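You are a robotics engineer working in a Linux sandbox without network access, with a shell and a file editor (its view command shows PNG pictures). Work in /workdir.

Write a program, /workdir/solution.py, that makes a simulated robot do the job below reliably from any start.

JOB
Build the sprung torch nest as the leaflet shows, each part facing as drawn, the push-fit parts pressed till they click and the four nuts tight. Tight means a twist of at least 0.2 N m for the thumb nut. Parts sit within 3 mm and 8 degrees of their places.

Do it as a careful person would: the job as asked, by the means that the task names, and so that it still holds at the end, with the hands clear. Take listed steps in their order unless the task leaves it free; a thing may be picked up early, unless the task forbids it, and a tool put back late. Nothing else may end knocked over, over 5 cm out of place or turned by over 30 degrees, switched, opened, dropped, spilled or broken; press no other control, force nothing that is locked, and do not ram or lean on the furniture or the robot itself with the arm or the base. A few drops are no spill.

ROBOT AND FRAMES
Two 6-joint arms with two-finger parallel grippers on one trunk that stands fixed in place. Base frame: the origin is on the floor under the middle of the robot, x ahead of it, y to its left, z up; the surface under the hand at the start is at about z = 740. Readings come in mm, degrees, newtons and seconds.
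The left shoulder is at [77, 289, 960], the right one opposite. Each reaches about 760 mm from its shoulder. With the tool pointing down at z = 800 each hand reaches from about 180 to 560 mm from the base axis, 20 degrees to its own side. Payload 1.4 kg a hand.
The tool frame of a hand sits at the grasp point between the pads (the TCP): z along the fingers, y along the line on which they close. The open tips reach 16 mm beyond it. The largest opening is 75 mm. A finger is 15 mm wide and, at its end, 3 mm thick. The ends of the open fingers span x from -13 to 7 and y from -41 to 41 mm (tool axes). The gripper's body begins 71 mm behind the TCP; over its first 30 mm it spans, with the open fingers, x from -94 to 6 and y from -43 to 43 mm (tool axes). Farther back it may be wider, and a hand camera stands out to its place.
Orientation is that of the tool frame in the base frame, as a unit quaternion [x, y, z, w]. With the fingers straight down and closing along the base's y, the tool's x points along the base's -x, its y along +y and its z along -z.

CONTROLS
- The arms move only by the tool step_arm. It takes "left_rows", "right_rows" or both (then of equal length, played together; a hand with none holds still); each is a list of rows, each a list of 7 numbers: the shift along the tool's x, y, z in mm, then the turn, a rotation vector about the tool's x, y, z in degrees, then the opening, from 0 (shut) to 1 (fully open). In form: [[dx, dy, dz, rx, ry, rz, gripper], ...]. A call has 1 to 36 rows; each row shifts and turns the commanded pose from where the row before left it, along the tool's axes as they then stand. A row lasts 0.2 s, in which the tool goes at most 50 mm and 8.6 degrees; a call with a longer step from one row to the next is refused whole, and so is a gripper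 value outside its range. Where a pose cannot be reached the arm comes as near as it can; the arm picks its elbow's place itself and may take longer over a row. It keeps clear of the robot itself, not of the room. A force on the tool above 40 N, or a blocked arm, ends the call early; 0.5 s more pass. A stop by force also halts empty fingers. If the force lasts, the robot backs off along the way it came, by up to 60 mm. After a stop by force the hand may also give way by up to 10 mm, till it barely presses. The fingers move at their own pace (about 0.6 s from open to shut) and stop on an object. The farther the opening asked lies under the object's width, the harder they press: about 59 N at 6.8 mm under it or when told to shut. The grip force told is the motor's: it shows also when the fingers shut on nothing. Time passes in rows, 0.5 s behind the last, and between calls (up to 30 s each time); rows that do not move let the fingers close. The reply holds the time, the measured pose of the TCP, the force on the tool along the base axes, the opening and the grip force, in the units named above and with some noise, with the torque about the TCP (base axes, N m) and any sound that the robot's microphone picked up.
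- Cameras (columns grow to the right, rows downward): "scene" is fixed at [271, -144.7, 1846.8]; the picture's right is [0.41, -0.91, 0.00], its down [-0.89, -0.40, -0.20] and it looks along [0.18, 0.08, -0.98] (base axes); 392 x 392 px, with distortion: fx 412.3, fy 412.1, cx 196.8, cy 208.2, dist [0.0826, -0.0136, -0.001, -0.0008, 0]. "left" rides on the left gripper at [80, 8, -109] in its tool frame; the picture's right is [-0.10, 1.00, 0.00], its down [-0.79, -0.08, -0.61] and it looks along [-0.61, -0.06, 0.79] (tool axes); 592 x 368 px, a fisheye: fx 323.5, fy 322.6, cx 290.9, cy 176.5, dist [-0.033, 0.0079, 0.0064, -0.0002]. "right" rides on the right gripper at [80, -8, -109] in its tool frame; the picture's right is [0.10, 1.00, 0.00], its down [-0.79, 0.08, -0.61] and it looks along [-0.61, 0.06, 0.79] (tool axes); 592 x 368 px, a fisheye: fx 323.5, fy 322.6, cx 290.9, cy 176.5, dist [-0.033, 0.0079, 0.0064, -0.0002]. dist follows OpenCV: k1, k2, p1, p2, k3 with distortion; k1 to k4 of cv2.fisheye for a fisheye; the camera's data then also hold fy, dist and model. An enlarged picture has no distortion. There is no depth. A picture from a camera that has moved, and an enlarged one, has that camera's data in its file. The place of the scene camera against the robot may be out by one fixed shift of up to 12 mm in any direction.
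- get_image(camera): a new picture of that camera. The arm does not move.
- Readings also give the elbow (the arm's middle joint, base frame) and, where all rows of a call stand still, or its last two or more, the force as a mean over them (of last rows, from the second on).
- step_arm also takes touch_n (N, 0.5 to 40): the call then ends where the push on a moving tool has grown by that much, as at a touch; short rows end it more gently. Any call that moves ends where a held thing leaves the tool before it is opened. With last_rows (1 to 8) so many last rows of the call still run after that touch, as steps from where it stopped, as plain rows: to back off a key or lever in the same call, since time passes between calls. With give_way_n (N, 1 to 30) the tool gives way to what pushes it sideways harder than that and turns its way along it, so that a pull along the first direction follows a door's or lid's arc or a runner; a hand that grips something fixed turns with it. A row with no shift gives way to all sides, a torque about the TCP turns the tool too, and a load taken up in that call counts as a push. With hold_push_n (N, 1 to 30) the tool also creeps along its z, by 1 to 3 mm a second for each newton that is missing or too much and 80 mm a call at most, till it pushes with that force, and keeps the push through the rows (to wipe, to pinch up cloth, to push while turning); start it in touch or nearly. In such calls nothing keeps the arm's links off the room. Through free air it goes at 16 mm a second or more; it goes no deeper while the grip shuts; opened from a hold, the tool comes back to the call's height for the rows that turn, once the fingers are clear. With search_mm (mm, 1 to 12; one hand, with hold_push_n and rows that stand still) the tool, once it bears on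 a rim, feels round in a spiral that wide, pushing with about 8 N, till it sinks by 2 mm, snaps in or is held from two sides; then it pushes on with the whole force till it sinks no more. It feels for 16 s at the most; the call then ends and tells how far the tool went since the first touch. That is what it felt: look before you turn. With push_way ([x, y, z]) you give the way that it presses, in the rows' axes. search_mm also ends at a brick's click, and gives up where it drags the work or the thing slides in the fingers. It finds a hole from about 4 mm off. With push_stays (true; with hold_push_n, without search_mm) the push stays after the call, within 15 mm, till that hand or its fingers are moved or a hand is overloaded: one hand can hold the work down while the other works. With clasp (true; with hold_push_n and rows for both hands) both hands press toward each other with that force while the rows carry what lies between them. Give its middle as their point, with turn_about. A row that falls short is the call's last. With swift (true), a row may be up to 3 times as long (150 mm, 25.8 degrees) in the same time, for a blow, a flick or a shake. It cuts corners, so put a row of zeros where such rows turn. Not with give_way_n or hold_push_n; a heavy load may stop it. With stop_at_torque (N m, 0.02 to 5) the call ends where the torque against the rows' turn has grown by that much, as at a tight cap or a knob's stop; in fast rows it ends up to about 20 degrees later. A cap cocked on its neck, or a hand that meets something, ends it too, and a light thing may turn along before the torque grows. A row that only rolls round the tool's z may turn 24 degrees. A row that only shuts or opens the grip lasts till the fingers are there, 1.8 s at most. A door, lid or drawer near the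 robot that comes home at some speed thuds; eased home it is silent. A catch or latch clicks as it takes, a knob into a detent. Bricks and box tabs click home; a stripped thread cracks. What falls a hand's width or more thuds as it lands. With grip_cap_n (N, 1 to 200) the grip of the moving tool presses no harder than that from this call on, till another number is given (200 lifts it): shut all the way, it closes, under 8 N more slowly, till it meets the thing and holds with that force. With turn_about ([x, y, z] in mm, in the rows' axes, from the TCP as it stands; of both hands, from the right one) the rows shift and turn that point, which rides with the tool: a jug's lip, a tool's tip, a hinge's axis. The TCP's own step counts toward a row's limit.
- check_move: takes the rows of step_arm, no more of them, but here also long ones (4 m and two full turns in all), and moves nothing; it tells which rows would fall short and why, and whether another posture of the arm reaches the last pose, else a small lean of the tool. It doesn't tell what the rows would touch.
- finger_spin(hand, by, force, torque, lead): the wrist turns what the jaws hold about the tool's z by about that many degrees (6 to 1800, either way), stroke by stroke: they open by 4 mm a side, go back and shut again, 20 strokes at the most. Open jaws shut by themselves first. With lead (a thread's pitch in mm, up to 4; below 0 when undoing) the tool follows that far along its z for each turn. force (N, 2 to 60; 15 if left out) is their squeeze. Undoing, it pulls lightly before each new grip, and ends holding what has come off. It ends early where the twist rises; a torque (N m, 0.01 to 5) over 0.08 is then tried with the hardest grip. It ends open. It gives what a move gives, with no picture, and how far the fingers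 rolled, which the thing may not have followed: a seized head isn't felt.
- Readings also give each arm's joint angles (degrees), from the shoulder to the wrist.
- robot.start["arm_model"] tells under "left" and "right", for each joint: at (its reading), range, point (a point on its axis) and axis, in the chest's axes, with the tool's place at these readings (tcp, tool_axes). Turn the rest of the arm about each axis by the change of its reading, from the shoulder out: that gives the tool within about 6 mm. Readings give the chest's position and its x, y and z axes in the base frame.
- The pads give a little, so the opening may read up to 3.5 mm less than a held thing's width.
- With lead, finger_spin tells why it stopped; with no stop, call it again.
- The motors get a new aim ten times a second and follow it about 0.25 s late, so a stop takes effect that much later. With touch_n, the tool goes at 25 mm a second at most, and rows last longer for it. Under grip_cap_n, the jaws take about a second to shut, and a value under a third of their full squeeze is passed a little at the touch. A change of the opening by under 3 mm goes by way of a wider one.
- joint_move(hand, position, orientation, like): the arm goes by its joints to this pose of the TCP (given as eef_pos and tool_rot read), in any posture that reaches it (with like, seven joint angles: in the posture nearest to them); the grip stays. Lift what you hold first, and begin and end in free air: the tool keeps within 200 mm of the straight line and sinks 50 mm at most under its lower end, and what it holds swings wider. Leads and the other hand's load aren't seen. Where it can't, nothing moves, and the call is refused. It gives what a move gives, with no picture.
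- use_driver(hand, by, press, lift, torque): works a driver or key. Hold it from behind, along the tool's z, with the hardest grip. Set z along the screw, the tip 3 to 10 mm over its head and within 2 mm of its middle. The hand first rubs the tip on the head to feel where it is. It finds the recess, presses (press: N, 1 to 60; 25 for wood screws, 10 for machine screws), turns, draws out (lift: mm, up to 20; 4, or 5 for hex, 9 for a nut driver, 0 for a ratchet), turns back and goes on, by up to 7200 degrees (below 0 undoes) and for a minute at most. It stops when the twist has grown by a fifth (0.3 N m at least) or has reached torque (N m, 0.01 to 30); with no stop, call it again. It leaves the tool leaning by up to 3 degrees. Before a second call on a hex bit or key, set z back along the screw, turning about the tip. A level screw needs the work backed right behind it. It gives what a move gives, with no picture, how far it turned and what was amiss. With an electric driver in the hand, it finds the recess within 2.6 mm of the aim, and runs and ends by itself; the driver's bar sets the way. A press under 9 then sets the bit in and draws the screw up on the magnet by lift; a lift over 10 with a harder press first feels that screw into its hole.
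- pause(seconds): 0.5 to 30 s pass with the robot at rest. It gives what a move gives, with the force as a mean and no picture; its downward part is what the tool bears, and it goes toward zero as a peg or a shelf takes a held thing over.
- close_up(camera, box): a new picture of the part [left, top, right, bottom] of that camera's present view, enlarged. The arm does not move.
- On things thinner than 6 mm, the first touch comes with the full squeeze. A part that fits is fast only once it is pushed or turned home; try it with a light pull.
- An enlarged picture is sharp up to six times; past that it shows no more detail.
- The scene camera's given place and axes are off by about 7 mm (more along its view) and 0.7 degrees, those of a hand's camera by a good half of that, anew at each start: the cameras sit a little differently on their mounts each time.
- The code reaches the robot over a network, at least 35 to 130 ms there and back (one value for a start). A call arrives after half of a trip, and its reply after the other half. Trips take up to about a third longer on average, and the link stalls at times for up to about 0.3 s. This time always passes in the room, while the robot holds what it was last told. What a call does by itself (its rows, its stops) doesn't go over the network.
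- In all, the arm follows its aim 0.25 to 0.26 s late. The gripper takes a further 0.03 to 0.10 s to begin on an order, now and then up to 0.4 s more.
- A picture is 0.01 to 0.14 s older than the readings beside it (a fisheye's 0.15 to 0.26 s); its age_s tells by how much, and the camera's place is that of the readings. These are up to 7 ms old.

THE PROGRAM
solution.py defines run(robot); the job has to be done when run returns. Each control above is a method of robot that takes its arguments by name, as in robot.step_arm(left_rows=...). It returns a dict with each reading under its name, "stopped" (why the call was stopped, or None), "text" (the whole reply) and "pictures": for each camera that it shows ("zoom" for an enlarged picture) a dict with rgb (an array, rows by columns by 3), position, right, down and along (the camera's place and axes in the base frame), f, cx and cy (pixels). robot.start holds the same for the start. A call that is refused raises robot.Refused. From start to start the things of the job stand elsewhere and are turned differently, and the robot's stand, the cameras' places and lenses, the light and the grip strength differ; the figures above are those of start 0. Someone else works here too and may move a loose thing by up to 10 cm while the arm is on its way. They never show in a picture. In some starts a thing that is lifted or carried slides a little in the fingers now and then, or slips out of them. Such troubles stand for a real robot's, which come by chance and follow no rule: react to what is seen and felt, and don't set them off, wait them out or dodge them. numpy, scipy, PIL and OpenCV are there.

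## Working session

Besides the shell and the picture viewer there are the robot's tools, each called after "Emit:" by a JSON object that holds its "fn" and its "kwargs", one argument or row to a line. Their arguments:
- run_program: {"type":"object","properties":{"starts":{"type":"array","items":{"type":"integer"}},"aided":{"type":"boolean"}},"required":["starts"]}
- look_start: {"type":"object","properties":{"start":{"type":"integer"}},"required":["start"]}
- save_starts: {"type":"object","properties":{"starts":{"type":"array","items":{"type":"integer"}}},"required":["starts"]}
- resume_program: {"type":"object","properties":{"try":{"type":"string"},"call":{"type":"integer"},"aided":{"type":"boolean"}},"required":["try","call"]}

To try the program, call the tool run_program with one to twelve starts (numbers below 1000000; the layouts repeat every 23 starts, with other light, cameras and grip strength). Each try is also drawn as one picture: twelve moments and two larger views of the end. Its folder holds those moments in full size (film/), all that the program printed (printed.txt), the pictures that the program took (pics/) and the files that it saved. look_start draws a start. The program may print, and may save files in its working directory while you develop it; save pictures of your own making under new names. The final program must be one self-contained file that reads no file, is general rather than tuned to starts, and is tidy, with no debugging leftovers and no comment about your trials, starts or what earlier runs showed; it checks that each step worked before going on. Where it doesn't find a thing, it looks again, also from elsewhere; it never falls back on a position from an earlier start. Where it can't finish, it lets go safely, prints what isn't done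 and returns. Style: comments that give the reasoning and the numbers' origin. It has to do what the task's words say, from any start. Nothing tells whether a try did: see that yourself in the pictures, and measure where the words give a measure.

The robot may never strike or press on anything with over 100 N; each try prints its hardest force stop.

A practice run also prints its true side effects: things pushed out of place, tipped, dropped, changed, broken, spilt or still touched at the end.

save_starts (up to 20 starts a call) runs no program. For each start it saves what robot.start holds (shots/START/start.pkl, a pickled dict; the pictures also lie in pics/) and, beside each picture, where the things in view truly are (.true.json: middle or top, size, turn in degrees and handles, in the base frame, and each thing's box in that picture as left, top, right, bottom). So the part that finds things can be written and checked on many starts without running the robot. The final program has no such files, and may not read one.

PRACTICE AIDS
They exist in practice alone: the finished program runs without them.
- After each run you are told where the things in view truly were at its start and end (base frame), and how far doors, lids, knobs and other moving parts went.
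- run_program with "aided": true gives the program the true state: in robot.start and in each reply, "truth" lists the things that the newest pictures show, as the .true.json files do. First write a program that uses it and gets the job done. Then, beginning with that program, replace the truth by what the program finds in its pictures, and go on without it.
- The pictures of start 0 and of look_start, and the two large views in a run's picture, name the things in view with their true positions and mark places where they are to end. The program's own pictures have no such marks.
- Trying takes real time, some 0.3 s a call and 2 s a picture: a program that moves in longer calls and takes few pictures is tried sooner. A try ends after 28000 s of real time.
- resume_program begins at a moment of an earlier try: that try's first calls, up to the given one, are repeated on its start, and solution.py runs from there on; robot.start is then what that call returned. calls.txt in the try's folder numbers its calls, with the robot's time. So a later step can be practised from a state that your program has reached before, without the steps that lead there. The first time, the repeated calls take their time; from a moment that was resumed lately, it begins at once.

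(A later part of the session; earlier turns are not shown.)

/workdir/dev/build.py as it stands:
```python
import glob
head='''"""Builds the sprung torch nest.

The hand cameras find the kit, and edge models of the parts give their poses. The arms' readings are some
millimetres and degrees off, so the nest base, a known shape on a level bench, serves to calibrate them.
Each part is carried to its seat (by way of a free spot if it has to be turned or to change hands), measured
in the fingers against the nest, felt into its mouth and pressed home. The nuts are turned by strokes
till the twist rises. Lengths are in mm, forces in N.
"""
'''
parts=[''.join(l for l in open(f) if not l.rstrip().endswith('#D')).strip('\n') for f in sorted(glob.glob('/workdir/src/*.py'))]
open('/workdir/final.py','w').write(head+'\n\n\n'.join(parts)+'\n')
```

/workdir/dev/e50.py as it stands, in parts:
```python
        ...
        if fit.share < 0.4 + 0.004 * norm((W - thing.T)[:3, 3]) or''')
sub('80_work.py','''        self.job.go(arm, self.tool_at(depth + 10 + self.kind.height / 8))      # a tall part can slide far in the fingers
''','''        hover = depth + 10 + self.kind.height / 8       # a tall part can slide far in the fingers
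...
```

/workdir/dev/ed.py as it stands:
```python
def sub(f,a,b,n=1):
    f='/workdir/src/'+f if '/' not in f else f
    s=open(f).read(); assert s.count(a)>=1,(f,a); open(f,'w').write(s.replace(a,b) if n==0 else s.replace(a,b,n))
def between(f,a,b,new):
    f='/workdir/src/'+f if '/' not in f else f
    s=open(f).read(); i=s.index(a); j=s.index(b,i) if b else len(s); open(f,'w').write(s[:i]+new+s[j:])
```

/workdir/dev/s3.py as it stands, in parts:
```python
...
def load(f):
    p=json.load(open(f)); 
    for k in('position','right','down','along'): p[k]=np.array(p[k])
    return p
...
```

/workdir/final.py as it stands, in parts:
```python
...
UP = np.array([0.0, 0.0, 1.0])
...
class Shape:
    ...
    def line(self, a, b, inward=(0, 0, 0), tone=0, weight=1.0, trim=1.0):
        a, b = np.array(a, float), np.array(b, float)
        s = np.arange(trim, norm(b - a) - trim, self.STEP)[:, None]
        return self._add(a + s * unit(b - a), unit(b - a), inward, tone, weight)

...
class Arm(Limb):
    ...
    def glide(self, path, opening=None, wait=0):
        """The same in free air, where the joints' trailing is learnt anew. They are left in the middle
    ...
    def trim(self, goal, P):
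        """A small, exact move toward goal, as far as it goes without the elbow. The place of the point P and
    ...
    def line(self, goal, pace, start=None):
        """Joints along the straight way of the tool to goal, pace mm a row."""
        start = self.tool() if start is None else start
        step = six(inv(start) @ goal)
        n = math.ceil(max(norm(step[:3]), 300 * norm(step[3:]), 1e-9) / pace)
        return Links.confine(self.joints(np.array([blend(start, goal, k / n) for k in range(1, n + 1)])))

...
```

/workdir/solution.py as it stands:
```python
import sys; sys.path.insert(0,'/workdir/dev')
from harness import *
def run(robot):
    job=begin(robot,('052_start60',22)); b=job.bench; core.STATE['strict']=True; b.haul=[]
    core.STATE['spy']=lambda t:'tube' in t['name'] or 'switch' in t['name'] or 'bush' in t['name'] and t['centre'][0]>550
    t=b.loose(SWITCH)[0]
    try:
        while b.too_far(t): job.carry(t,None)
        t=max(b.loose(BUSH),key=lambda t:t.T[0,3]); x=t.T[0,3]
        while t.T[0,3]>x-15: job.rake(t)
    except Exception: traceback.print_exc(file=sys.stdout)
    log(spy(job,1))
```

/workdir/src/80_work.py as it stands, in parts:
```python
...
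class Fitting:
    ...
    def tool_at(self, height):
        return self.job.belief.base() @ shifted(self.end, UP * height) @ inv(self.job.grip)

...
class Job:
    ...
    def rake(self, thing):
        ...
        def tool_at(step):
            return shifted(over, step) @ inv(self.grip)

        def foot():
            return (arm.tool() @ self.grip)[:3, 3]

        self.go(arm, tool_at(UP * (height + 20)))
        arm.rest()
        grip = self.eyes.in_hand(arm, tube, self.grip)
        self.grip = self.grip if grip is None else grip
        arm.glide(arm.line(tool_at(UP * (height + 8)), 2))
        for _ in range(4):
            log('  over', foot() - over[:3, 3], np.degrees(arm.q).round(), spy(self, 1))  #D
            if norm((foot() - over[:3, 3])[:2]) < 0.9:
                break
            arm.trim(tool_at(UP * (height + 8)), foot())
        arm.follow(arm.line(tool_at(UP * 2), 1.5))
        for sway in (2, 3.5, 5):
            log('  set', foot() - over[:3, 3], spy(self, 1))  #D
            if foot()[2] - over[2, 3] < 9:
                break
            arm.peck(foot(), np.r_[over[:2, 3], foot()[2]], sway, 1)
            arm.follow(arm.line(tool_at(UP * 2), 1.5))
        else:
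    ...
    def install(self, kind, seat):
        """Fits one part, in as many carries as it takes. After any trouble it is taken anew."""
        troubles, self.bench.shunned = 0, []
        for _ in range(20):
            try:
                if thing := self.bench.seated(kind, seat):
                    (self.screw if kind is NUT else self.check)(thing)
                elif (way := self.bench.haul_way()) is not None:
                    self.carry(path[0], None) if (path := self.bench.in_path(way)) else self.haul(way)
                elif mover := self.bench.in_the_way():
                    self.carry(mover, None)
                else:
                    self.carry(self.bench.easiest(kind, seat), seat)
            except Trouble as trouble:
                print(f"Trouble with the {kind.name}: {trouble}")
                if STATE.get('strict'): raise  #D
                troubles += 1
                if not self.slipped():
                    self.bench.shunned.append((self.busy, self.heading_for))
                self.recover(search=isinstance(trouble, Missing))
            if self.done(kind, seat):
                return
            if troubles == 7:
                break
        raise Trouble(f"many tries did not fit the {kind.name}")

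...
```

```bash
cd /workdir; sed -n 175,505p src/70_see.py
```

```text
              ((420, 270, 935), -30, 0), ((330, 250, 930), -70, 0)]

    def __init__(self, robot, arms, bench, go):
        self.robot, self.arms, self.bench, self.belief, self.go = robot, arms, bench, bench.belief, go
        self.lens = {arm: View(robot.start["pictures"][arm.side]) for arm in arms}

    def shot(self, arm):
        return Shot(arm, arm.listen(self.robot.get_image(camera=arm.side))["pictures"][arm.side])

    def zoom(self, arm, P, margin):
        """An enlarged picture of these points of the room; 100 pixels give the most detail there is."""
        lens = self.lens[arm]
        u = lens.pixel(apply(inv(arm.camera()), P))
        side = int(np.clip(np.ptp(u, axis=0).max() + 2 * margin, 100, lens.size[1]))
        left, top = np.clip((u.min(0) + u.max(0) - side) / 2, 0, lens.size - side).astype(int).tolist()
        return View(arm.listen(self.robot.close_up(camera=arm.side, box=[left, top, left + side, top + side]))["pictures"]["zoom"])

    def cover(self, arm, skip=None, held=None, grip=None):
        """What may stand in front of a thing, in the camera's frame."""
        C = inv(arm.camera())
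        others = [(shape, C @ T) for shape, T in self.bench.standing(held) if shape is not skip[0] or norm((T - skip[1])[:3, 3]) > 10]
        others = [(shape, T) for shape, T in others if norm(T[:3, 3]) < norm((C @ skip[1])[:3, 3]) + 130]
        return others + [(gripper_shape(arm.width), inv(arm.mount()))] + ([(held.kind.shape, inv(arm.mount()) @ grip)] if held else [])

    def tour(self, views):
        shots = []
        for arm, side in zip(self.arms, (1, -1)):
            for (x, y, z), heading, tilt in views:
                self.go(arm, pose((x, side * y, z), attitude(side * heading, tilt)), arm.FULL)
                shots.append(self.shot(arm))
        return shots

    def survey(self):
        """Calibrates both arms and finds the kit."""
        for arm in self.arms:
            view, fingers, T = self.lens[arm], gripper_shape(arm.width), inv(arm.mount())
            fits = [refine([view], fingers, S, [5, 5, 5, 0.3, 0.3, 0.3], (), 8, T) for S in slide(view, fingers, T, 35, (), 4)]
            self.belief.learn(lambda x: inv(arm.mount(x)), max(fits, key=lambda f: f.share))
        shots = self.tour(self.TOUR)
        if not self.calibrate(shots):
            shots += self.tour(self.DETOUR)
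            if not self.calibrate(shots):
                raise Trouble("the nest base is not to be seen")
        self.find_front(shots)
        if not self.take_stock(shots):
            self.take_stock(shots + self.tour(self.DETOUR))

    def survey_again(self, near=None):
        """Finds the nest and the loose parts anew, after something was not where it had been, near this point."""
        shots = []
        for arm, T in [] if near is None else self.bench.viewpoints(near)[:3]:
            self.go(arm, T, arm.FULL)
            shots.append(self.shot(arm))
        shots += self.tour(self.TOUR)
        self.find_nest(shots)
        known = [t for t in self.bench.things if not t.fitted]
        self.bench.things[:] = [t for t in self.bench.things if t.fitted]
        if not self.take_stock(shots, known):
            self.take_stock(shots + self.tour(self.DETOUR))

    def find_nest(self, shots):
        """Looks for the nest where it was, then up to 110 mm round about."""
        shape, W = self.bench.nest, self.belief.base()
        shots = sorted(shots, key=lambda s: -s.shows(shape, W))[:2]
        for moves in [(0, 0, 0)], itertools.product((-75, 0, 75), (-75, 0, 75), (-15, 0, 15)):
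            fits = []
            for x, y, yaw in moves:
                B = W @ pose((x, y, 0), yaw=yaw)
                cover = [(t.kind.shape, B @ t.T) for t in self.bench.things if t.fitted and t not in self.bench.members]
                fits += [(shot, shot.search(shape, B, 45, cover, best=1)) for shot in shots]
            shot, fit = max(fits, key=lambda f: f[1].share * f[0].shows(shape, f[0].camera() @ f[1].T))
            B = shot.camera() @ fit.T
            log('nest', round(fit.share, 2), mmdeg(inv(W) @ B))  #D
            # The plate hides many of the base's edges, so a poorer match counts if it lies where the nest was.
            if fit.share > min(0.5, 0.3 + 0.01 * norm((B - W)[:3, 3])):
                self.belief.put_base(B, (5, 5, 0.03))
                return

    def learn_base(self, shot, fit, gate=40.0):
        return self.belief.learn(lambda x: inv(shot.camera(x)) @ self.belief.base(x), fit, gate)

    def calibrate(self, shots):
        """The base is a known shape on a level bench: each picture of it tells how that arm errs."""
        starts = []
        for arm in self.arms:
            own = [s for s in shots if s.arm is arm]
            tries = [(s, s.search(BASE, T, 40, scales=(0.93, 1, 1.07), best=1)) for T in Map(own).slabs(2)
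                     for s in sorted(own, key=lambda s: -s.shows(BASE, T))[:2]]
            starts.append(max(tries, key=lambda t: t[1].share * t[0].shows(BASE, t[0].camera() @ t[1].T)))
        log('first fits', [f.share for _, f in starts])  #D
        if min(fit.share for _, fit in starts) < 0.6:           # the plate matches the base's edges by 0.45
            return False
        self.belief.put_base(starts[0][0].camera() @ starts[0][1].T, Belief.LOOSE)
        for first, fit in starts:
            if abs(wrap(yaw_of(first.camera() @ fit.T) - yaw_of(self.belief.base()))) > 90:
                fit = first.search(BASE, first.camera() @ fit.T @ pose(yaw=180), 4, best=1)
            own, before = [s for s in shots if s.arm is first.arm], (self.belief.x.copy(), self.belief.P.copy())
            # A middling match may have stuck to the wrong edges. If better ones contradict it, the best of them leads instead.
            first, rival = max(self.learn_from(first, fit, own), key=lambda pair: pair[1].share, default=(first, fit))
            if rival.share > fit.share:
                self.belief.x, self.belief.P = before
                self.learn_from(first, rival, own)
        return True

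    def learn_from(self, first, fit, shots):
        """Takes in one fit of the base, then those of the other pictures. Gives the ones that don't agree."""
        rejected = []
        self.learn_base(first, fit)
        for shot in sorted((s for s in shots if s is not first), key=lambda s: -s.shows(BASE, self.belief.base())):
            self.belief.fade(shot.arm, math.inf)
            if shot.shows(BASE, self.belief.base()) > 0.6:
                fit = shot.search(BASE, self.belief.base(), 25)
                if fit.share > 0.55 and not self.learn_base(shot, fit):
                    rejected.append((shot, fit))
                log('  base', shot.arm.side, round(fit.share, 2), round(self.belief.surprise))  #D
        self.belief.fade(first.arm, math.inf)
        return rejected

    def find_front(self, shots):
        """The front is the long side with the white label in its middle."""
        scores = []
        for B in (self.belief.base(), self.belief.base() @ pose(yaw=180)):
            ratios = []
            for shot in shots:
                eye = apply(inv(B), shot.camera()[:3, 3]) - [0, -52, 8]
                values, shown = shot.read(apply(B, [(x, -52, z) for x in np.linspace(-80, 80, 41) for z in (5, 8, 11)]), shot.view.tint[..., 0].copy())
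                if -eye[1] > 0.25 * norm(eye) and shown.mean() > 0.9:
                    values = values.reshape(41, 3).max(1)
                    ratios.append(np.median(values[15:26]) / np.median(np.r_[values[:8], values[-8:]]))
            scores.append(max(ratios) if ratios else 1.4)       # a side not seen may well be the one
        log('front', scores)  #D
        if scores[1] > scores[0]:
            self.belief.x[50] += math.pi

    def find_plate(self, chart):
        fits = []
        for T in chart.slabs(3):
            if norm(T[:3, 3] - self.belief.base()[:3, 3]) > 80:
                for shot in sorted(chart.shots, key=lambda s: -s.shows(PLATE.shape, T) / norm(s.camera()[:3, 3] - T[:3, 3]) ** 0.5)[:2]:
                    fits += [(shot, shot.search(PLATE.shape, T @ pose(yaw=a), 12, best=1)) for a in (0, 180)]
        shot, fit = max(fits, key=lambda f: f[1].share, default=(None, Fit(None)))
        if fit.share < 0.45:
            return []
        W = shot.camera() @ fit.T
        return [pose((*W[:2, 3], TABLE), yaw=yaw_of(W) + (0 if big_boss_side(shot.view, fit.T) > 0 else 180))]

    def take_stock(self, shots, known=()):
        """Enters the parts that these pictures show and that aren't listed yet. Those known from
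        before stay where they were unless the pictures show enough others. True if none is missing."""
        chart, things = Map(shots), self.bench.things
        for shape, T in self.bench.standing():
            chart.hide(shape, T)
        for kind in (PLATE, TUBE, RING, SENSOR, SWITCH, BUFFER, RED, BLUE, NUT, BUSH):      # large ones hide small ones
            missing = len(kind.seats) - sum(t.kind is kind for t in things)
            found = [Thing(kind, T) for T in ([] if not missing else self.find_plate(chart) if kind is PLATE else chart.candidates(kind))]
            for thing in found + [t for t in known if t.kind is kind]:
                T = thing.T
                if missing and (self.bench.gaps(T[None, :3, 3] + UP * 12)[0] > 8 or T[2, 3] > TABLE + 10):
                    things.append(thing)
                    thing.looked_at |= kind is PLATE
                    missing -= 1
                    if kind.radius > 19:
                        chart.hide(kind.shape, T)
        self.bench.fence_in()
        self.bench.sorted_out = False
        log('stock', [(t.kind.name, t.T[:2, 3]) for t in things])  #D
        return len(things) == sum(len(kind.seats) for kind in LEAFLET)

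    def locate(self, arm, thing):
        """Measures a loose thing that the hand hovers over. False if it isn't where it should be."""
        kind, C = thing.kind, arm.camera()
        prior, cover = inv(C) @ thing.T, self.cover(arm, (kind.shape, thing.T))
        if kind is PLATE:
            view = self.shot(arm).view
        else:
            view = self.zoom(arm, apply(thing.T, np.vstack(kind.shape.skins)), 38)
        span = 34 * view.focal[0] / View.BARE
        slack, fits = [15, 15, 3, 1, 1, 10 if kind in (SWITCH, SENSOR, PLATE) else 0.1], []
        yaws = range(0, 360, 15) if kind in (SWITCH, SENSOR) and not thing.looked_at else (0,)
        for scales in (1,), (0.95, 1.05), (0.9, 1.1):       # from a new posture, the distance may be out by a tenth
            turned = [pose(scale * prior[:3, 3], prior[:3, :3]) @ pose(yaw=yaw) for yaw in yaws for scale in scales]
            starts = sorted(((*slide(view, kind.shape, T, span, cover[-1:], 1, True, 18)[0], T) for T in turned), key=lambda s: -s[1])
            fits += [refine([view], kind.shape, S, slack, cover, 4, pose(prior[:3, 3], T[:3, :3])) for S, _, T in starts[:8]]
            fit = max(fits, key=lambda f: f.share)
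            if fit.share > 0.8:
                break
        lead = 0
        if kind in (SWITCH, SENSOR):    # their cases look alike from both ends; the roller or the connector decides
            turned = refine([view], kind.shape, fit.T @ pose(yaw=180), slack, cover, 2)
            lead = fit.share - turned.share + thing.lead * thing.looked_at
            lead += lamp(view, fit.T) - lamp(view, turned.T) if kind is SENSOR else 0
            log('  facing', round(fit.share, 2), round(turned.share, 2), round(lead, 2))  #D
            fit = fit if lead > 0 else turned
        W = C @ fit.T
        log('locate', kind.name, np.array([f.share for f in fits]), W[:3, 3] - thing.T[:3, 3], 'z', round(W[2, 3] - TABLE, 1), 'yaw', round(yaw_of(W)), 'lean', round(lean_of(W), 1))  #D
        show('locate', view, [(kind.shape, fit.T, cover)], dict(kind=kind.name, C=C, prior=prior, T=fit.T, width=arm.width, mount=arm.mount()))  #D
        # A neighbour of another size fits only poorly, or above or below the bench.
        if fit.share < 0.4 + 0.004 * norm((W - thing.T)[:3, 3]) or abs(W[2, 3] - thing.T[2, 3]) > 8 or lean_of(W) > 5:
            return False
        thing.T = pose(W[:3, 3], yaw=yaw_of(W) if kind in (SWITCH, SENSOR, PLATE) else yaw_of(thing.T))
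        thing.looked_at, thing.lead = True, abs(lead)
        return True

    def inspect(self, thing):
        """Measures a loose thing from high above, where the tube's slot shows whichever way it faces. False if it isn't found."""
        kind, votes, edges = thing.kind, np.zeros(360), thing.kind.shape.edges[:, :3]
        for arm, T in self.bench.viewpoints(thing.T[:3, 3] + UP * 0.55 * kind.height)[:4]:
            self.go(arm, T, arm.FULL)
            thing.looked_at = False
            if not self.locate(arm, thing):
                continue
            if kind is not TUBE:
                return True
            view, prior = self.zoom(arm, apply(thing.T, edges[edges[:, 2] > 100]), 10), inv(arm.camera()) @ thing.T
            fits = [refine([view], kind.shape, S, [5, 5, 5, 1, 1, 0.1], (), 1.5) for S in [prior] + slide(view, kind.shape, prior, 24, (), 2)]
            votes += np.roll(notches(view, max(fits, key=lambda f: f.share).T), round(yaw_of(thing.T)))
            best = votes.argmax()
            rival = np.roll(votes, -best)[12:-12].max()
            log('slot', best, round(votes[best], 1), round(rival, 1))  #D
            if votes[best] > 4 + 2.5 * rival:
                thing.T = pose(thing.T[:3, 3], yaw=best)
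                return True
        return False

    def in_hand(self, arm, thing, grip, views=None, touching=False):
        """Where the held thing sits in the tool's frame; it may have slid between the pads."""
        kind, M = thing.kind, inv(arm.mount())
        views = views or [self.shot(arm).view if kind is PLATE else self.zoom(arm, apply(arm.tool() @ grip, np.vstack(kind.shape.skins)), 12)]
        cover, prior = [(gripper_shape(arm.width), M)], M @ grip
        if kind is PLATE:
            fit = find_near(views[-1], kind.shape, prior, [10, 10, 10, 4, 4, 4], cover)
        else:
            fits = []
            for slid in np.arange(0, kind.height / 3, 6):       # the longer the part, the farther it can slide along the fingers
                starts = [middle := shifted(prior, slid * M[:3, 2])]
                for scale in (0.97, 1, 1.03):
                    starts += slide(views[0], kind.shape, pose(scale * middle[:3, 3], prior[:3, :3]), 9 * views[0].focal[0] / View.BARE, cover, 2, steps=14)
                # The part stood upright when it was grasped, which tells its lean better than a grazing view does.
                # Only the tube is long enough to show the lean that comes with a slide.
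                lean, reach = (3, 5) if slid and kind is TUBE else (0.5, 2)
                fits += [refine(views, kind.shape, S, [3, 3, 3, lean, lean, 0.5], cover, reach, middle) for S in starts]
                fit = max(fits, key=lambda f: f.share - 0.012 * min(10, norm((f.T - prior)[:3, 3])))
                if fit.share > 0.62:
                    break
            # A socket's edges spoil the measure of distance, so the old one stands unless the part has slid.
            if touching and norm(np.cross(unit(prior[:3, 3]), fit.T[:3, 3])) < 1.2:
                fit.T[:3, 3] *= norm(prior[:3, 3]) / norm(fit.T[:3, 3])
        log('in hand', kind.name, round(fit.share, 2), mmdeg(inv(grip) @ inv(M) @ fit.T))  #D
        show('hand', views[0], [(kind.shape, fit.T, cover)], dict(kind=kind.name, C=arm.camera(), prior=M @ grip, T=fit.T, width=arm.width, mount=arm.mount()))  #D
        return inv(M) @ fit.T if fit.share > 0.35 else None

    def sight(self, arm, spot, held=None, grip=None, touching=False):
        """Measures the nest from where the hand is, with a close look at these points of it.
        Gives the pictures and the held thing's pose in the tool's frame."""
        arm.rest()
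        shot, W, shape = self.shot(arm), self.belief.base(), self.bench.nest
        P = apply(W, spot)
        if held and held.kind is not PLATE:
            skin = np.vstack(held.kind.shape.skins)
            P = np.vstack([P, apply(arm.tool() @ grip, skin[skin[:, 2] < 40])])
        views = [self.zoom(arm, P, 12), shot.view]
        if held:
            grip = self.in_hand(arm, held, grip, views if held.kind.radius > 19 else views[:1], touching)
            if grip is None:
                raise Missing(f"the {held.kind.name} is not as it was between the fingers")
        cover, prior = self.cover(arm, (shape, W), held, grip), inv(arm.camera()) @ W
        slack, plate = [6, 6, 4, 1.5, 1.5, 1.5], self.bench.seated(PLATE, PLATE.seats[0])
        if held and held.kind is PLATE: log('  edges', len(shot.view.trace(shape, prior, cover)[0]))  #D
        if held and held.kind is PLATE and len(shot.view.trace(shape, prior, cover)[0]) < 30:
            return views, grip          # the plate hides the base, so the last measure stands
        if plate and plate.home and plate not in self.bench.members:
            # Of the base, only the posts' ends show now. The plate isn't centred yet, but leads to them within 2 mm.
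            lid = find_near(shot.view, PLATE.shape, prior @ plate.T, slack, self.cover(arm, (PLATE.shape, W @ plate.T), held, grip))
            starts, slack = [lid.T @ inv(plate.T)], [2, 2, 1, 0.5, 0.5, 1]
        else:
            starts = [prior, find_near(shot.view, shape, prior, slack, cover).T]
        fit = max((refine(views, shape, S, slack, cover, reach, starts[0]) for S in starts for reach in (1.2, 3, 5)), key=lambda f: f.share)
        log('sight', round(fit.share, 2), mmdeg(inv(prior) @ fit.T))  #D
        show('sight', views[1], [(shape, fit.T, cover)], dict(T=fit.T)); show('sightz', views[0], [(shape, fit.T, cover)])  #D
        # Dark edges on dark leave a true match as low as 0.35; a false one that good lies farther off.
        if fit.share < 0.3 + 0.01 * norm((fit.T - prior)[:3, 3]):
            raise Missing("the nest is not where it was")
        self.belief.loosen(0.3, 0.1)
        self.learn_base(shot, fit, math.inf)
        log('  surprise', round(self.belief.surprise), mmdeg(inv(inv(arm.camera()) @ self.belief.base()) @ fit.T))  #D
        return views, grip

    def examine(self, arm, thing):
        """How far a fitted part is from where it should be, as a pose in its own frame; None if it isn't there."""
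        kind = thing.kind
        views, _ = self.sight(arm, apply(thing.T, np.vstack(kind.shape.skins)))
        views = views if kind.radius > 19 else views[:1]
        prior, cover = inv(arm.camera()) @ self.bench.where(thing), self.cover(arm, (kind.shape, self.bench.where(thing)))
        fits = []
        for aside in (1.5 if kind is PLATE else 0.4, 2.0):      # at first the post or socket is trusted to centre it
            for z in (0, -2, 2, 4, 6.5):
                S = prior @ pose(UP * z)
                S = slide(views[0], kind.shape, S, 6 * views[0].focal[0] / View.BARE, cover, steps=14)[0] if aside == 2 else S
                fits.append(refine(views, kind.shape, S, [aside, aside, 4, 1, 1, 0.1 if kind.round else 1.5], cover, 2.5, prior))
            fit = max(fits, key=lambda f: f.share)
            if fit.share > 0.6:
                break
        log('examine', kind.name, round(fit.share, 2), mmdeg(inv(prior) @ fit.T))  #D
        show('examine', views[0], [(kind.shape, fit.T, cover)], dict(kind=kind.name, C=arm.camera(), prior=prior, T=fit.T, width=arm.width, mount=arm.mount()))  #D
        return inv(prior) @ fit.T if fit.share > 0.4 else None


def big_boss_side(view, T):
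    """Positive if the plate's wider boss is at +x of its pose T: only it is bright 19.5 mm from its middle."""
    a = np.linspace(0, 2 * math.pi, 24, endpoint=False)
    ring = np.c_[19.5 * np.cos(a), 19.5 * np.sin(a), np.full(24, 16.5)]
    right, left = (View.sample(view.tint, view.pixel(apply(T, ring + [x, 0, 0])))[:, 0] for x in (52, -52))
    return np.percentile(right, 30) - np.percentile(left, 30)


def lamp(view, T):
    """How red the sensor's yellow top is where its pose T puts the lamp, beside the connector's end."""
    rgb = View.sample(view.rgb, view.pixel(apply(T, plane(-11.5, -6, -17.5, -12, 0.5, 17.2 - TABLE))))
    return np.percentile((rgb[..., 0] - rgb[..., 1]) / (rgb[..., 0] + rgb[..., 1] + 16), 90)


def notches(view, T):
    """For each whole degree of the tube's turn from its pose T, how well the rim shows the slot there:
    the rim's even colour breaks off and comes back 35 degrees on."""
    a = np.radians(np.arange(360))
    rim = np.mean([View.sample(view.tint, view.pixel(apply(T, np.c_[r * np.sin(a), -r * np.cos(a), np.full(360, TUBE_TOP)])))
                   for r in (18.8, 19.3, 19.8)], 0)
    step = np.linalg.norm(np.roll(rim, -2, 0) - np.roll(rim, 2, 0), axis=1)
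    return np.sqrt(np.roll(step, 17) * np.roll(step, -17))
```

```bash
cd /workdir/dev; python3 - <<'E'
from ed import *
sub('80_work.py','''        arm.glide(arm.line(tool_at(UP * (height + 8)), 2))
        for _ in range(4):
''','''        arm.glide(arm.line(tool_at(UP * (height + 13)), 2))
        for _ in range(3):
''')
sub('80_work.py','arm.trim(tool_at(UP * (height + 8)), foot())','arm.trim(tool_at(UP * (height + 10)), foot())')
sub('80_work.py','''            if troubles == 7:
                break''','''            if troubles == 7 or self.held:
                break''')
E
python3 build.py; python3 undef.py; cd ..; cp final.py solution.py; wc solution.py; grep -n "log(\|STATE\|show(\|spy" solution.py | head
```

```text
unused local a in sleeve
unused local thick in hand_points
unused local across in hand_points
unused local y in hand_points
unused local t in __init__
unused local fetch in __init__
unused local Y in refine
unused local mid in slide
unused local k in creep
unused local heading in close_view
unused local gap in in_path
unused local cost in plan_strokes
unused local r in route
unused local z in route
unused local P in layer
unused local least in candidates
unused local shot in colour_match
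unused local C in cover
unused local cover in find_nest
unused local arm in calibrate
unused local prior in locate
unused local scales in locate
unused local lean in in_hand
unused local reach in in_hand
unused local a in notches
unused local P in wriggle
unused local T in wriggle
unused globals {'run'}
never read {'y'}
never set {'from_quat', 'close_up', 'from_matrix', 'equations', 'get_image', 'as_rotvec', 'pause', 'start', 'as_matrix', 'step_arm', 'Refused'}
  2353  17198 128999 solution.py
1384:    L = np.log(view.rgb + 8)
```

Emit:
{"fn": "run_program", "kwargs": {
  "starts": [69,70]
}}

```text
start 69: the program ran to its end; ended at 2247 s after 1254 calls; force stops 0; side effects: none; picture: runs/055_start69/film.png
truly, at the start (base frame, mm): nest base middle [568.0, -117.0, 779.0], turned -15.0 degrees; die spring middle [494.0, 37.0, 755.0], turned 37.0 degrees; die spring middle [428.0, 33.0, 755.0], turned 30.0 degrees; die spring middle [440.0, 253.0, 755.0], turned -19.0 degrees; die spring middle [423.0, 174.0, 755.0], turned -50.0 degrees; nest plate middle [652.0, 125.0, 751.0], turned 83.0 degrees; guide bush middle [513.0, 157.0, 748.0], turned 137.0 degrees; guide bush middle [323.0, -300.0, 748.0], turned 117.0 degrees; guide bush middle [358.0, -47.0, 748.0], turned -50.0 degrees; guide bush middle [769.0, -387.0, 748.0], turned 160.0 degrees; limit switch middle [364.0, -171.0, 755.0], turned 149.0 degrees; stop buffer middle [352.0, 53.0, 753.0], turned -92.0 degrees; stop buffer middle [562.0, 9.0, 753.0], turned -65.0 degrees; thumb nut middle [476.0, -345.0, 747.0], turned 3.0 degrees; thumb nut middle [689.0, -297.0, 747.0], turned -32.0 degrees; thumb nut middle [499.0, -293.0, 747.0], turned 168.0 degrees
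truly, at the end (base frame, mm): nest base middle [568.0, -118.0, 779.0], turned -15.0 degrees; die spring middle [476.0, -128.0, 773.0], turned 21.0 degrees; die spring middle [642.0, -173.0, 773.0], turned 3.0 degrees; die spring middle [494.0, -62.0, 773.0], turned -136.0 degrees; die spring middle [660.0, -107.0, 773.0], turned -105.0 degrees; nest plate middle [568.0, -118.0, 798.0], turned -15.0 degrees; guide bush middle [642.0, -174.0, 796.0], turned 100.0 degrees; guide bush middle [660.0, -108.0, 796.0], turned -149.0 degrees; guide bush middle [476.0, -128.0, 796.0], turned -68.0 degrees; guide bush middle [494.0, -62.0, 796.0], turned -157.0 degrees; thumb nut middle [494.0, -62.0, 811.0], turned -76.0 degrees; thumb nut middle [642.0, -173.0, 811.0], turned -27.0 degrees; thumb nut middle [660.0, -108.0, 811.0], turned 140.0 degrees; thumb nut middle [476.0, -128.0, 811.0], turned 146.0 degrees; sensor unit middle [566.0, -122.0, 805.0], turned -16.0 degrees; nest ring middle [618.0, -132.0, 805.0], turned 80.0 degrees
Trouble with the stop buffer: the stop buffer is not where it should be
The nest is built.

start 70: the program ran to its end; ended at 2237 s after 1323 calls; force stops 0; side effects: none; picture: runs/055_start70/film.png
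truly, at the start (base frame, mm): nest base middle [544.0, -113.0, 779.0], turned -91.0 degrees; die spring middle [379.0, 61.0, 755.0], turned -97.0 degrees; die spring middle [646.0, -22.0, 755.0], turned -93.0 degrees; die spring middle [551.0, 169.0, 755.0], turned -172.0 degrees; die spring middle [402.0, -20.0, 755.0], turned 103.0 degrees; nest plate middle [659.0, 138.0, 751.0], turned -91.0 degrees; guide bush middle [391.0, -169.0, 748.0], turned 155.0 degrees; guide bush middle [447.0, -108.0, 748.0], turned -63.0 degrees; guide bush middle [401.0, -347.0, 748.0], turned 88.0 degrees; guide bush middle [447.0, -319.0, 748.0], turned -106.0 degrees; limit switch middle [457.0, 220.0, 755.0], turned 74.0 degrees; stop buffer middle [448.0, 123.0, 753.0], turned 162.0 degrees; stop buffer middle [455.0, 31.0, 753.0], turned 102.0 degrees; thumb nut middle [652.0, -421.0, 747.0], turned 158.0 degrees; thumb nut middle [291.0, -274.0, 747.0], turned -134.0 degrees; thumb nut middle [459.0, -259.0, 747.0], turned 179.0 degrees
truly, at the end (base frame, mm): nest base middle [543.0, -113.0, 779.0], turned -91.0 degrees; die spring middle [510.0, -26.0, 773.0], turned -117.0 degrees; die spring middle [576.0, -199.0, 773.0], turned -104.0 degrees; die spring middle [579.0, -27.0, 773.0], turned 167.0 degrees; die spring middle [507.0, -198.0, 773.0], turned 72.0 degrees; nest plate middle [543.0, -113.0, 798.0], turned -91.0 degrees; guide bush middle [508.0, -198.0, 796.0], turned 141.0 degrees; guide bush middle [510.0, -26.0, 796.0], turned -66.0 degrees; guide bush middle [578.0, -28.0, 796.0], turned -155.0 degrees; guide bush middle [576.0, -199.0, 796.0], turned -97.0 degrees; limit switch middle [543.0, -113.0, 773.0], turned -90.0 degrees; stop buffer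 middle [542.0, -165.0, 771.0], turned 141.0 degrees; stop buffer middle [544.0, -61.0, 771.0], turned 91.0 degrees; thumb nut middle [578.0, -27.0, 811.0], turned 164.0 degrees; thumb nut middle [576.0, -199.0, 811.0], turned -74.0 degrees; thumb nut middle [510.0, -26.0, 811.0], turned 148.0 degrees
Trouble with the tube: the fingers do not come to the tube
Trouble with the tube: the fingers do not come to the tube
Trouble with the tube: the fingers do not come to the tube
Trouble with the tube: the fingers do not come to the tube
Trouble with the tube: the fingers do not come to the tube
Trouble with the tube: the fingers do not come to the tube
Trouble with the tube: the fingers do not come to the tube
Cannot go on: many tries did not fit the tube
Not done: tube
```

View /workdir/runs/055_start70/film.png

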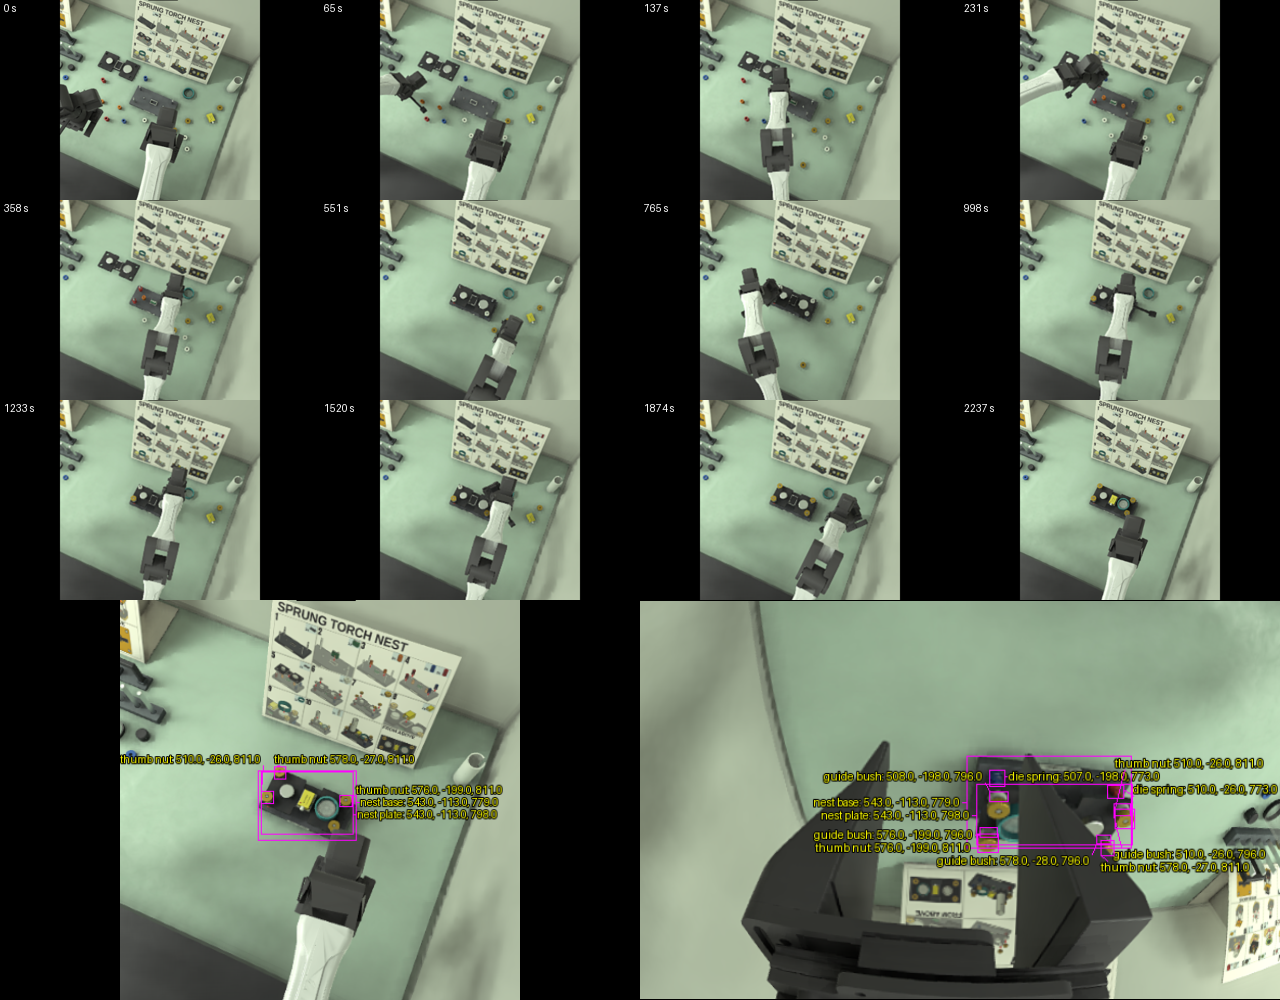

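```bash
cd /workdir; ls runs/055_start70 | head; ls runs/055_start70/pics | tail -30; ls runs/055_start70/pics | wc -l; tail -150 runs/055_start70/calls.txt | cut -c1-160 | head -80; ls runs | grep start1$
```

```text
calls.txt
film
film.png
pics
printed.txt
solution.py
930_right.json
930_right.png
931_zoom.json
931_zoom.png
933_zoom.json
933_zoom.png
937_zoom.json
937_zoom.png
940_zoom.json
940_zoom.png
944_right.json
944_right.png
945_zoom.json
945_zoom.png
949_right.json
949_right.png
950_zoom.json
950_zoom.png
953_right.json
953_right.png
954_zoom.json
954_zoom.png
961_right.json
961_right.png
962_zoom.json
962_zoom.png
986_right.json
986_right.png
987_zoom.json
987_zoom.png
578
1174 2041.1 s close_up
1175 2046.0 s step_arm
1176 2046.1 s close_up
1177 2047.8 s step_arm
1178 2049.9 s step_arm
1179 2051.0 s pause
1180 2051.0 s close_up
1181 2052.7 s step_arm
1182 2053.8 s pause
1183 2053.8 s close_up
1184 2055.5 s step_arm
1185 2056.6 s pause
1186 2056.6 s close_up
1187 2058.3 s step_arm
1188 2059.3 s pause
1189 2059.4 s close_up
1190 2060.9 s step_arm
1191 2062.0 s pause
1192 2062.0 s close_up
1193 2063.6 s step_arm
1194 2064.7 s pause
1195 2064.8 s close_up
1196 2066.3 s step_arm
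1197 2067.4 s pause
1198 2067.4 s close_up
1199 2069.0 s step_arm
1200 2069.8 s step_arm
1201 2075.2 s step_arm
1202 2078.8 s step_arm
1203 2078.9 s close_up
1204 2079.1 s close_up
1205 2084.4 s step_arm
1206 2084.4 s close_up
1207 2086.1 s step_arm
1208 2088.3 s step_arm
1209 2089.4 s pause
1210 2089.4 s close_up
1211 2091.0 s step_arm
1212 2092.1 s pause
1213 2092.2 s close_up
1214 2093.7 s step_arm
1215 2094.8 s pause
1216 2094.8 s close_up
1217 2096.4 s step_arm
1218 2097.5 s pause
1219 2097.6 s close_up
1220 2099.2 s step_arm
1221 2100.2 s pause
1222 2100.3 s close_up
1223 2101.8 s step_arm
1224 2102.9 s pause
1225 2103.0 s close_up
1226 2104.5 s step_arm
1227 2105.6 s pause
1228 2105.6 s close_up
1229 2107.2 s step_arm
1230 2108.0 s step_arm
1231 2113.4 s step_arm
1232 2117.0 s step_arm
1233 2117.1 s close_up
1234 2117.4 s close_up
1235 2124.5 s step_arm
1236 2124.6 s close_up
1237 2126.2 s step_arm
1238 2128.4 s step_arm
1239 2129.4 s pause
1240 2129.5 s close_up
1241 2131.1 s step_arm
1242 2132.1 s pause
1243 2132.2 s close_up
1244 2133.8 s step_arm
1245 2134.8 s pause
1246 2134.9 s close_up
1247 2136.5 s step_arm
1248 2137.6 s pause
1249 2137.6 s close_up
1250 2139.2 s step_arm
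1251 2140.2 s pause
1252 2140.3 s close_up
1253 2141.9 s step_arm
003_start1
004_start1
006_start1
007_start1
008_start1
009_start1
010_start1
011_start1
012_start1
013_start1
014_start1
016_start1
017_start1
018_start1
019_start1
020_start1
021_start1
022_start1
023_start1
024_start1
026_start1
027_start1
029_start1
030_start1
031_start1
032_start1
033_start1
034_start1
035_start1
036_start1
037_start1
038_start1
039_start1
```

```bash
cd /workdir/dev; cat mont.py; cat data.py; python3 - <<'E'
import glob,json,cv2,numpy as np,re
from mont import mont
fs=sorted(glob.glob('/workdir/runs/055_start70/pics/*.png'),key=lambda f:int(re.findall(r'(\d+)_',f.split('/')[-1])[0]))
fs=[f for f in fs if int(f.split('/')[-1].split('_')[0])>1100]
for f in fs:
    j=json.load(open(f[:-4]+'.json')); print(f.split('/')[-1],np.round(j['position'],1),np.round(j['along'],2))
E
```

```text
import sys, cv2, numpy as np
def mont(files, out, cols=3, scale=1.0, label=True):
    ims=[]
    for f in files:
        im=cv2.imread(f) if isinstance(f,str) else f
        if scale!=1: im=cv2.resize(im,None,fx=scale,fy=scale,interpolation=cv2.INTER_CUBIC if scale>1 else cv2.INTER_AREA)
        if label and isinstance(f,str): cv2.putText(im,f.split('/')[-1][:-4],(3,12),0,0.4,(0,0,255),1)
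        ims.append(im)
    h=max(i.shape[0] for i in ims); w=max(i.shape[1] for i in ims)
    rows=(len(ims)+cols-1)//cols
    M=np.zeros((rows*h,cols*w,3),np.uint8)
    for k,im in enumerate(ims):
        M[k//cols*h:k//cols*h+im.shape[0],k%cols*w:k%cols*w+im.shape[1]]=im
    cv2.imwrite(out,M)
if __name__=='__main__':
    mont(sys.argv[4:],sys.argv[1],int(sys.argv[2]),float(sys.argv[3]))
from core import *
import json
def pictures(run):
    d='/workdir/runs/%s/'%run
    calls=[l.split() for l in open(d+'texts.txt') if l.startswith('#')]
    ns=[int(c[0][1:]) for c in calls if c[1] in('get_image','close_up')]
    fs=[f for f in sorted(glob.glob(d+'pics/*.png'),key=lambda f:int(os.path.basename(f).split('_')[0])) if not os.path.basename(f).startswith('000')]
    assert len(ns)==len(fs),(len(ns),len(fs))
    return dict(zip(ns,fs))
def view(f):
    p=json.load(open(f[:-4]+'.json')); p['rgb']=cv2.imread(f)[:,:,::-1]; return View(p)
KIND={k.name:k for k in LEAFLET}
def sights(run):
    P=pictures(run); out=[]
    for f in sorted(glob.glob('/workdir/runs/%s/dbg/*_sight.pkl'%run)):
        n=int(os.path.basename(f)[:4]); s=pickle.load(open(f,'rb')); h=f.replace('_sight','_hand')
        h=pickle.load(open(h,'rb')) if os.path.exists(h) else None
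        out.append(dict(run=run,n=n,whole=view(P[n-1]),zoom=view(P[n]),B=s['T'],hand=h,s=s))
    return out
def cover_of(d,held=True):
    h=d['hand']; return [(gripper_shape(h['width']),inv(h['mount']))]+([(KIND[h['kind']].shape,h['T'])] if held else [])
1122_right.png [447.9  12.9 869.5] [ 0.94 -0.29 -0.2 ]
1123_zoom.png [447.9  12.9 869.5] [ 0.94 -0.29 -0.2 ]
1125_zoom.png [ 458.3 -352.   851.6] [ 0.87 -0.26 -0.43]
1128_zoom.png [ 477.6 -299.6  809.8] [ 0.72 -0.67 -0.17]
1132_zoom.png [ 485.  -303.6  785. ] [ 0.71 -0.68 -0.16]
1135_zoom.png [ 422.5 -239.4  800.4] [ 0.87 -0.45 -0.18]
1140_zoom.png [ 503.  -406.7  867.8] [ 0.34  0.75 -0.57]
1144_zoom.png [ 505.9 -400.5  844.8] [ 0.34  0.75 -0.57]
1148_right.png [ 433.3 -117.   919.3] [ 0.8   0.02 -0.59]
1149_zoom.png [ 433.3 -117.   919.3] [ 0.8   0.02 -0.59]
1156_zoom.png [ 519.4 -257.4  840.7] [ 0.94  0.05 -0.34]
1160_zoom.png [ 530.9 -258.9  809.6] [ 0.94  0.05 -0.33]
1164_right.png [ 550.6 -298.5  883.3] [-0.05  0.96 -0.29]
1165_zoom.png [ 550.6 -298.5  883.3] [-0.05  0.96 -0.29]
1169_right.png [ 549.4 -300.4  865.3] [-0.05  0.95 -0.3 ]
1170_zoom.png [ 549.4 -300.4  865.3] [-0.05  0.95 -0.3 ]
1176_zoom.png [ 477.7 -284.2  969. ] [ 0.77 -0.4  -0.5 ]
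1177_zoom.png [ 477.7 -284.1  969. ] [ 0.77 -0.4  -0.5 ]
1179_zoom.png [ 643.3 -367.7  814.1] [ 0.84 -0.46  0.27]
1184_zoom.png [ 648.3 -371.2  788.7] [ 0.85 -0.46  0.26]
1187_zoom.png [ 662.5 -372.8  796. ] [ 0.82 -0.46  0.34]
1190_zoom.png [ 662.2 -372.9  795.5] [ 0.82 -0.46  0.34]
1193_zoom.png [ 662.1 -373.7  795.5] [ 0.82 -0.46  0.34]
1196_zoom.png [ 663.3 -374.1  796.6] [ 0.82 -0.46  0.34]
1199_zoom.png [ 663.8 -374.   796.5] [ 0.82 -0.46  0.35]
1202_zoom.png [ 664.5 -373.8  796.8] [ 0.82 -0.46  0.35]
1207_zoom.png [ 481.9 -291.7  935.3] [ 0.8  -0.42 -0.43]
1208_zoom.png [ 481.9 -291.3  935.1] [ 0.8  -0.42 -0.43]
1210_zoom.png [ 641.1 -368.1  810.2] [ 0.84 -0.47  0.27]
1214_zoom.png [ 648.8 -370.8  789.4] [ 0.84 -0.47  0.26]
1217_zoom.png [ 662.9 -373.4  796.8] [ 0.82 -0.46  0.34]
1220_zoom.png [ 663.2 -373.2  797.1] [ 0.82 -0.46  0.34]
1223_zoom.png [ 663.  -373.3  797.8] [ 0.82 -0.46  0.34]
1226_zoom.png [ 662.1 -373.3  797.6] [ 0.82 -0.46  0.34]
1229_zoom.png [ 662.4 -372.8  797.7] [ 0.82 -0.46  0.34]
1232_zoom.png [ 663.8 -373.2  798.2] [ 0.82 -0.46  0.34]
1237_zoom.png [ 478.7 -293.3  935.1] [ 0.8  -0.41 -0.43]
1238_zoom.png [ 478.7 -293.3  935.1] [ 0.8  -0.41 -0.43]
1240_zoom.png [ 640.1 -368.2  808.8] [ 0.84 -0.47  0.26]
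1244_zoom.png [ 650.  -370.8  788.6] [ 0.84 -0.47  0.27]
1247_zoom.png [ 662.3 -374.7  795.4] [ 0.82 -0.46  0.34]
1250_zoom.png [ 663.6 -374.5  797.1] [ 0.82 -0.46  0.34]
1253_zoom.png [ 663.8 -374.   797. ] [ 0.82 -0.46  0.34]
1256_zoom.png [ 662.5 -373.5  795.7] [ 0.82 -0.46  0.34]
1259_zoom.png [ 664.1 -373.2  796.3] [ 0.82 -0.46  0.34]
1262_zoom.png [ 663.7 -372.9  795.8] [ 0.82 -0.46  0.35]
1268_zoom.png [ 479.4 -290.9  935.4] [ 0.8  -0.42 -0.43]
1269_zoom.png [ 479.4 -290.9  935.4] [ 0.8  -0.42 -0.43]
1271_zoom.png [ 641.7 -369.7  813.1] [ 0.84 -0.47  0.27]
1275_zoom.png [ 648.7 -371.8  787. ] [ 0.84 -0.47  0.27]
1278_zoom.png [ 663.1 -374.4  794.6] [ 0.82 -0.46  0.34]
1281_zoom.png [ 663.  -374.5  794.9] [ 0.82 -0.46  0.34]
1284_zoom.png [ 662.5 -373.2  794.9] [ 0.82 -0.46  0.34]
1287_zoom.png [ 662.9 -373.4  795. ] [ 0.82 -0.46  0.34]
1290_zoom.png [ 664.  -373.6  796.7] [ 0.82 -0.46  0.35]
1293_zoom.png [ 663.3 -372.5  795.6] [ 0.82 -0.46  0.35]
1298_zoom.png [ 479.6 -289.7  935. ] [ 0.8  -0.41 -0.43]
1299_zoom.png [ 479.6 -289.7  935. ] [ 0.8  -0.41 -0.43]
1301_zoom.png [ 635.4 -419.7  785.7] [ 0.89 -0.15  0.43]
1305_zoom.png [ 640.2 -418.7  759.5] [ 0.89 -0.14  0.43]
1308_zoom.png [ 649.2 -420.4  763.5] [ 0.86 -0.14  0.48]
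1311_zoom.png [ 650.5 -420.2  763.6] [ 0.86 -0.14  0.49]
1314_zoom.png [ 650.  -420.2  761.9] [ 0.86 -0.14  0.49]
1317_zoom.png [ 649.7 -419.6  759.7] [ 0.86 -0.14  0.49]
1320_zoom.png [ 649.6 -419.3  757.3] [ 0.86 -0.14  0.49]
1323_zoom.png [ 650.  -419.9  755.5] [ 0.86 -0.14  0.49]
1328_zoom.png [ 481.4 -291.4  936.3] [ 0.8  -0.42 -0.42]
1329_zoom.png [ 481.4 -291.5  936.1] [ 0.8  -0.42 -0.42]
1331_zoom.png [ 640.8 -371.   809.1] [ 0.84 -0.47  0.27]
1335_zoom.png [ 649.3 -371.3  788.5] [ 0.84 -0.46  0.27]
1338_zoom.png [ 660.5 -373.2  794.5] [ 0.83 -0.46  0.33]
1341_zoom.png [ 661.9 -373.4  794.9] [ 0.82 -0.45  0.34]
1344_zoom.png [ 662.4 -373.2  795.1] [ 0.82 -0.45  0.34]
1347_zoom.png [ 662.3 -372.1  795. ] [ 0.82 -0.46  0.34]
1350_zoom.png [ 665.6 -372.5  798.3] [ 0.82 -0.46  0.35]
1353_zoom.png [ 664.  -372.7  797. ] [ 0.82 -0.46  0.35]
1359_zoom.png [ 480.5 -291.9  934.5] [ 0.8  -0.42 -0.43]
1360_zoom.png [ 480.5 -291.8  934.5] [ 0.8  -0.42 -0.43]
1362_zoom.png [ 632.  -418.7  786.2] [ 0.89 -0.14  0.43]
1366_zoom.png [ 641.4 -418.9  762.9] [ 0.89 -0.14  0.43]
1369_zoom.png [ 651.4 -421.7  769.1] [ 0.86 -0.14  0.49]
1372_zoom.png [ 650.1 -422.4  765.1] [ 0.86 -0.14  0.49]
1375_zoom.png [ 648.6 -421.7  759.8] [ 0.87 -0.14  0.48]
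1378_zoom.png [ 648.3 -421.3  758.1] [ 0.87 -0.14  0.48]
1381_zoom.png [ 647.5 -420.9  754.6] [ 0.87 -0.14  0.47]
1384_zoom.png [ 646.8 -419.9  754.8] [ 0.87 -0.14  0.47]
```

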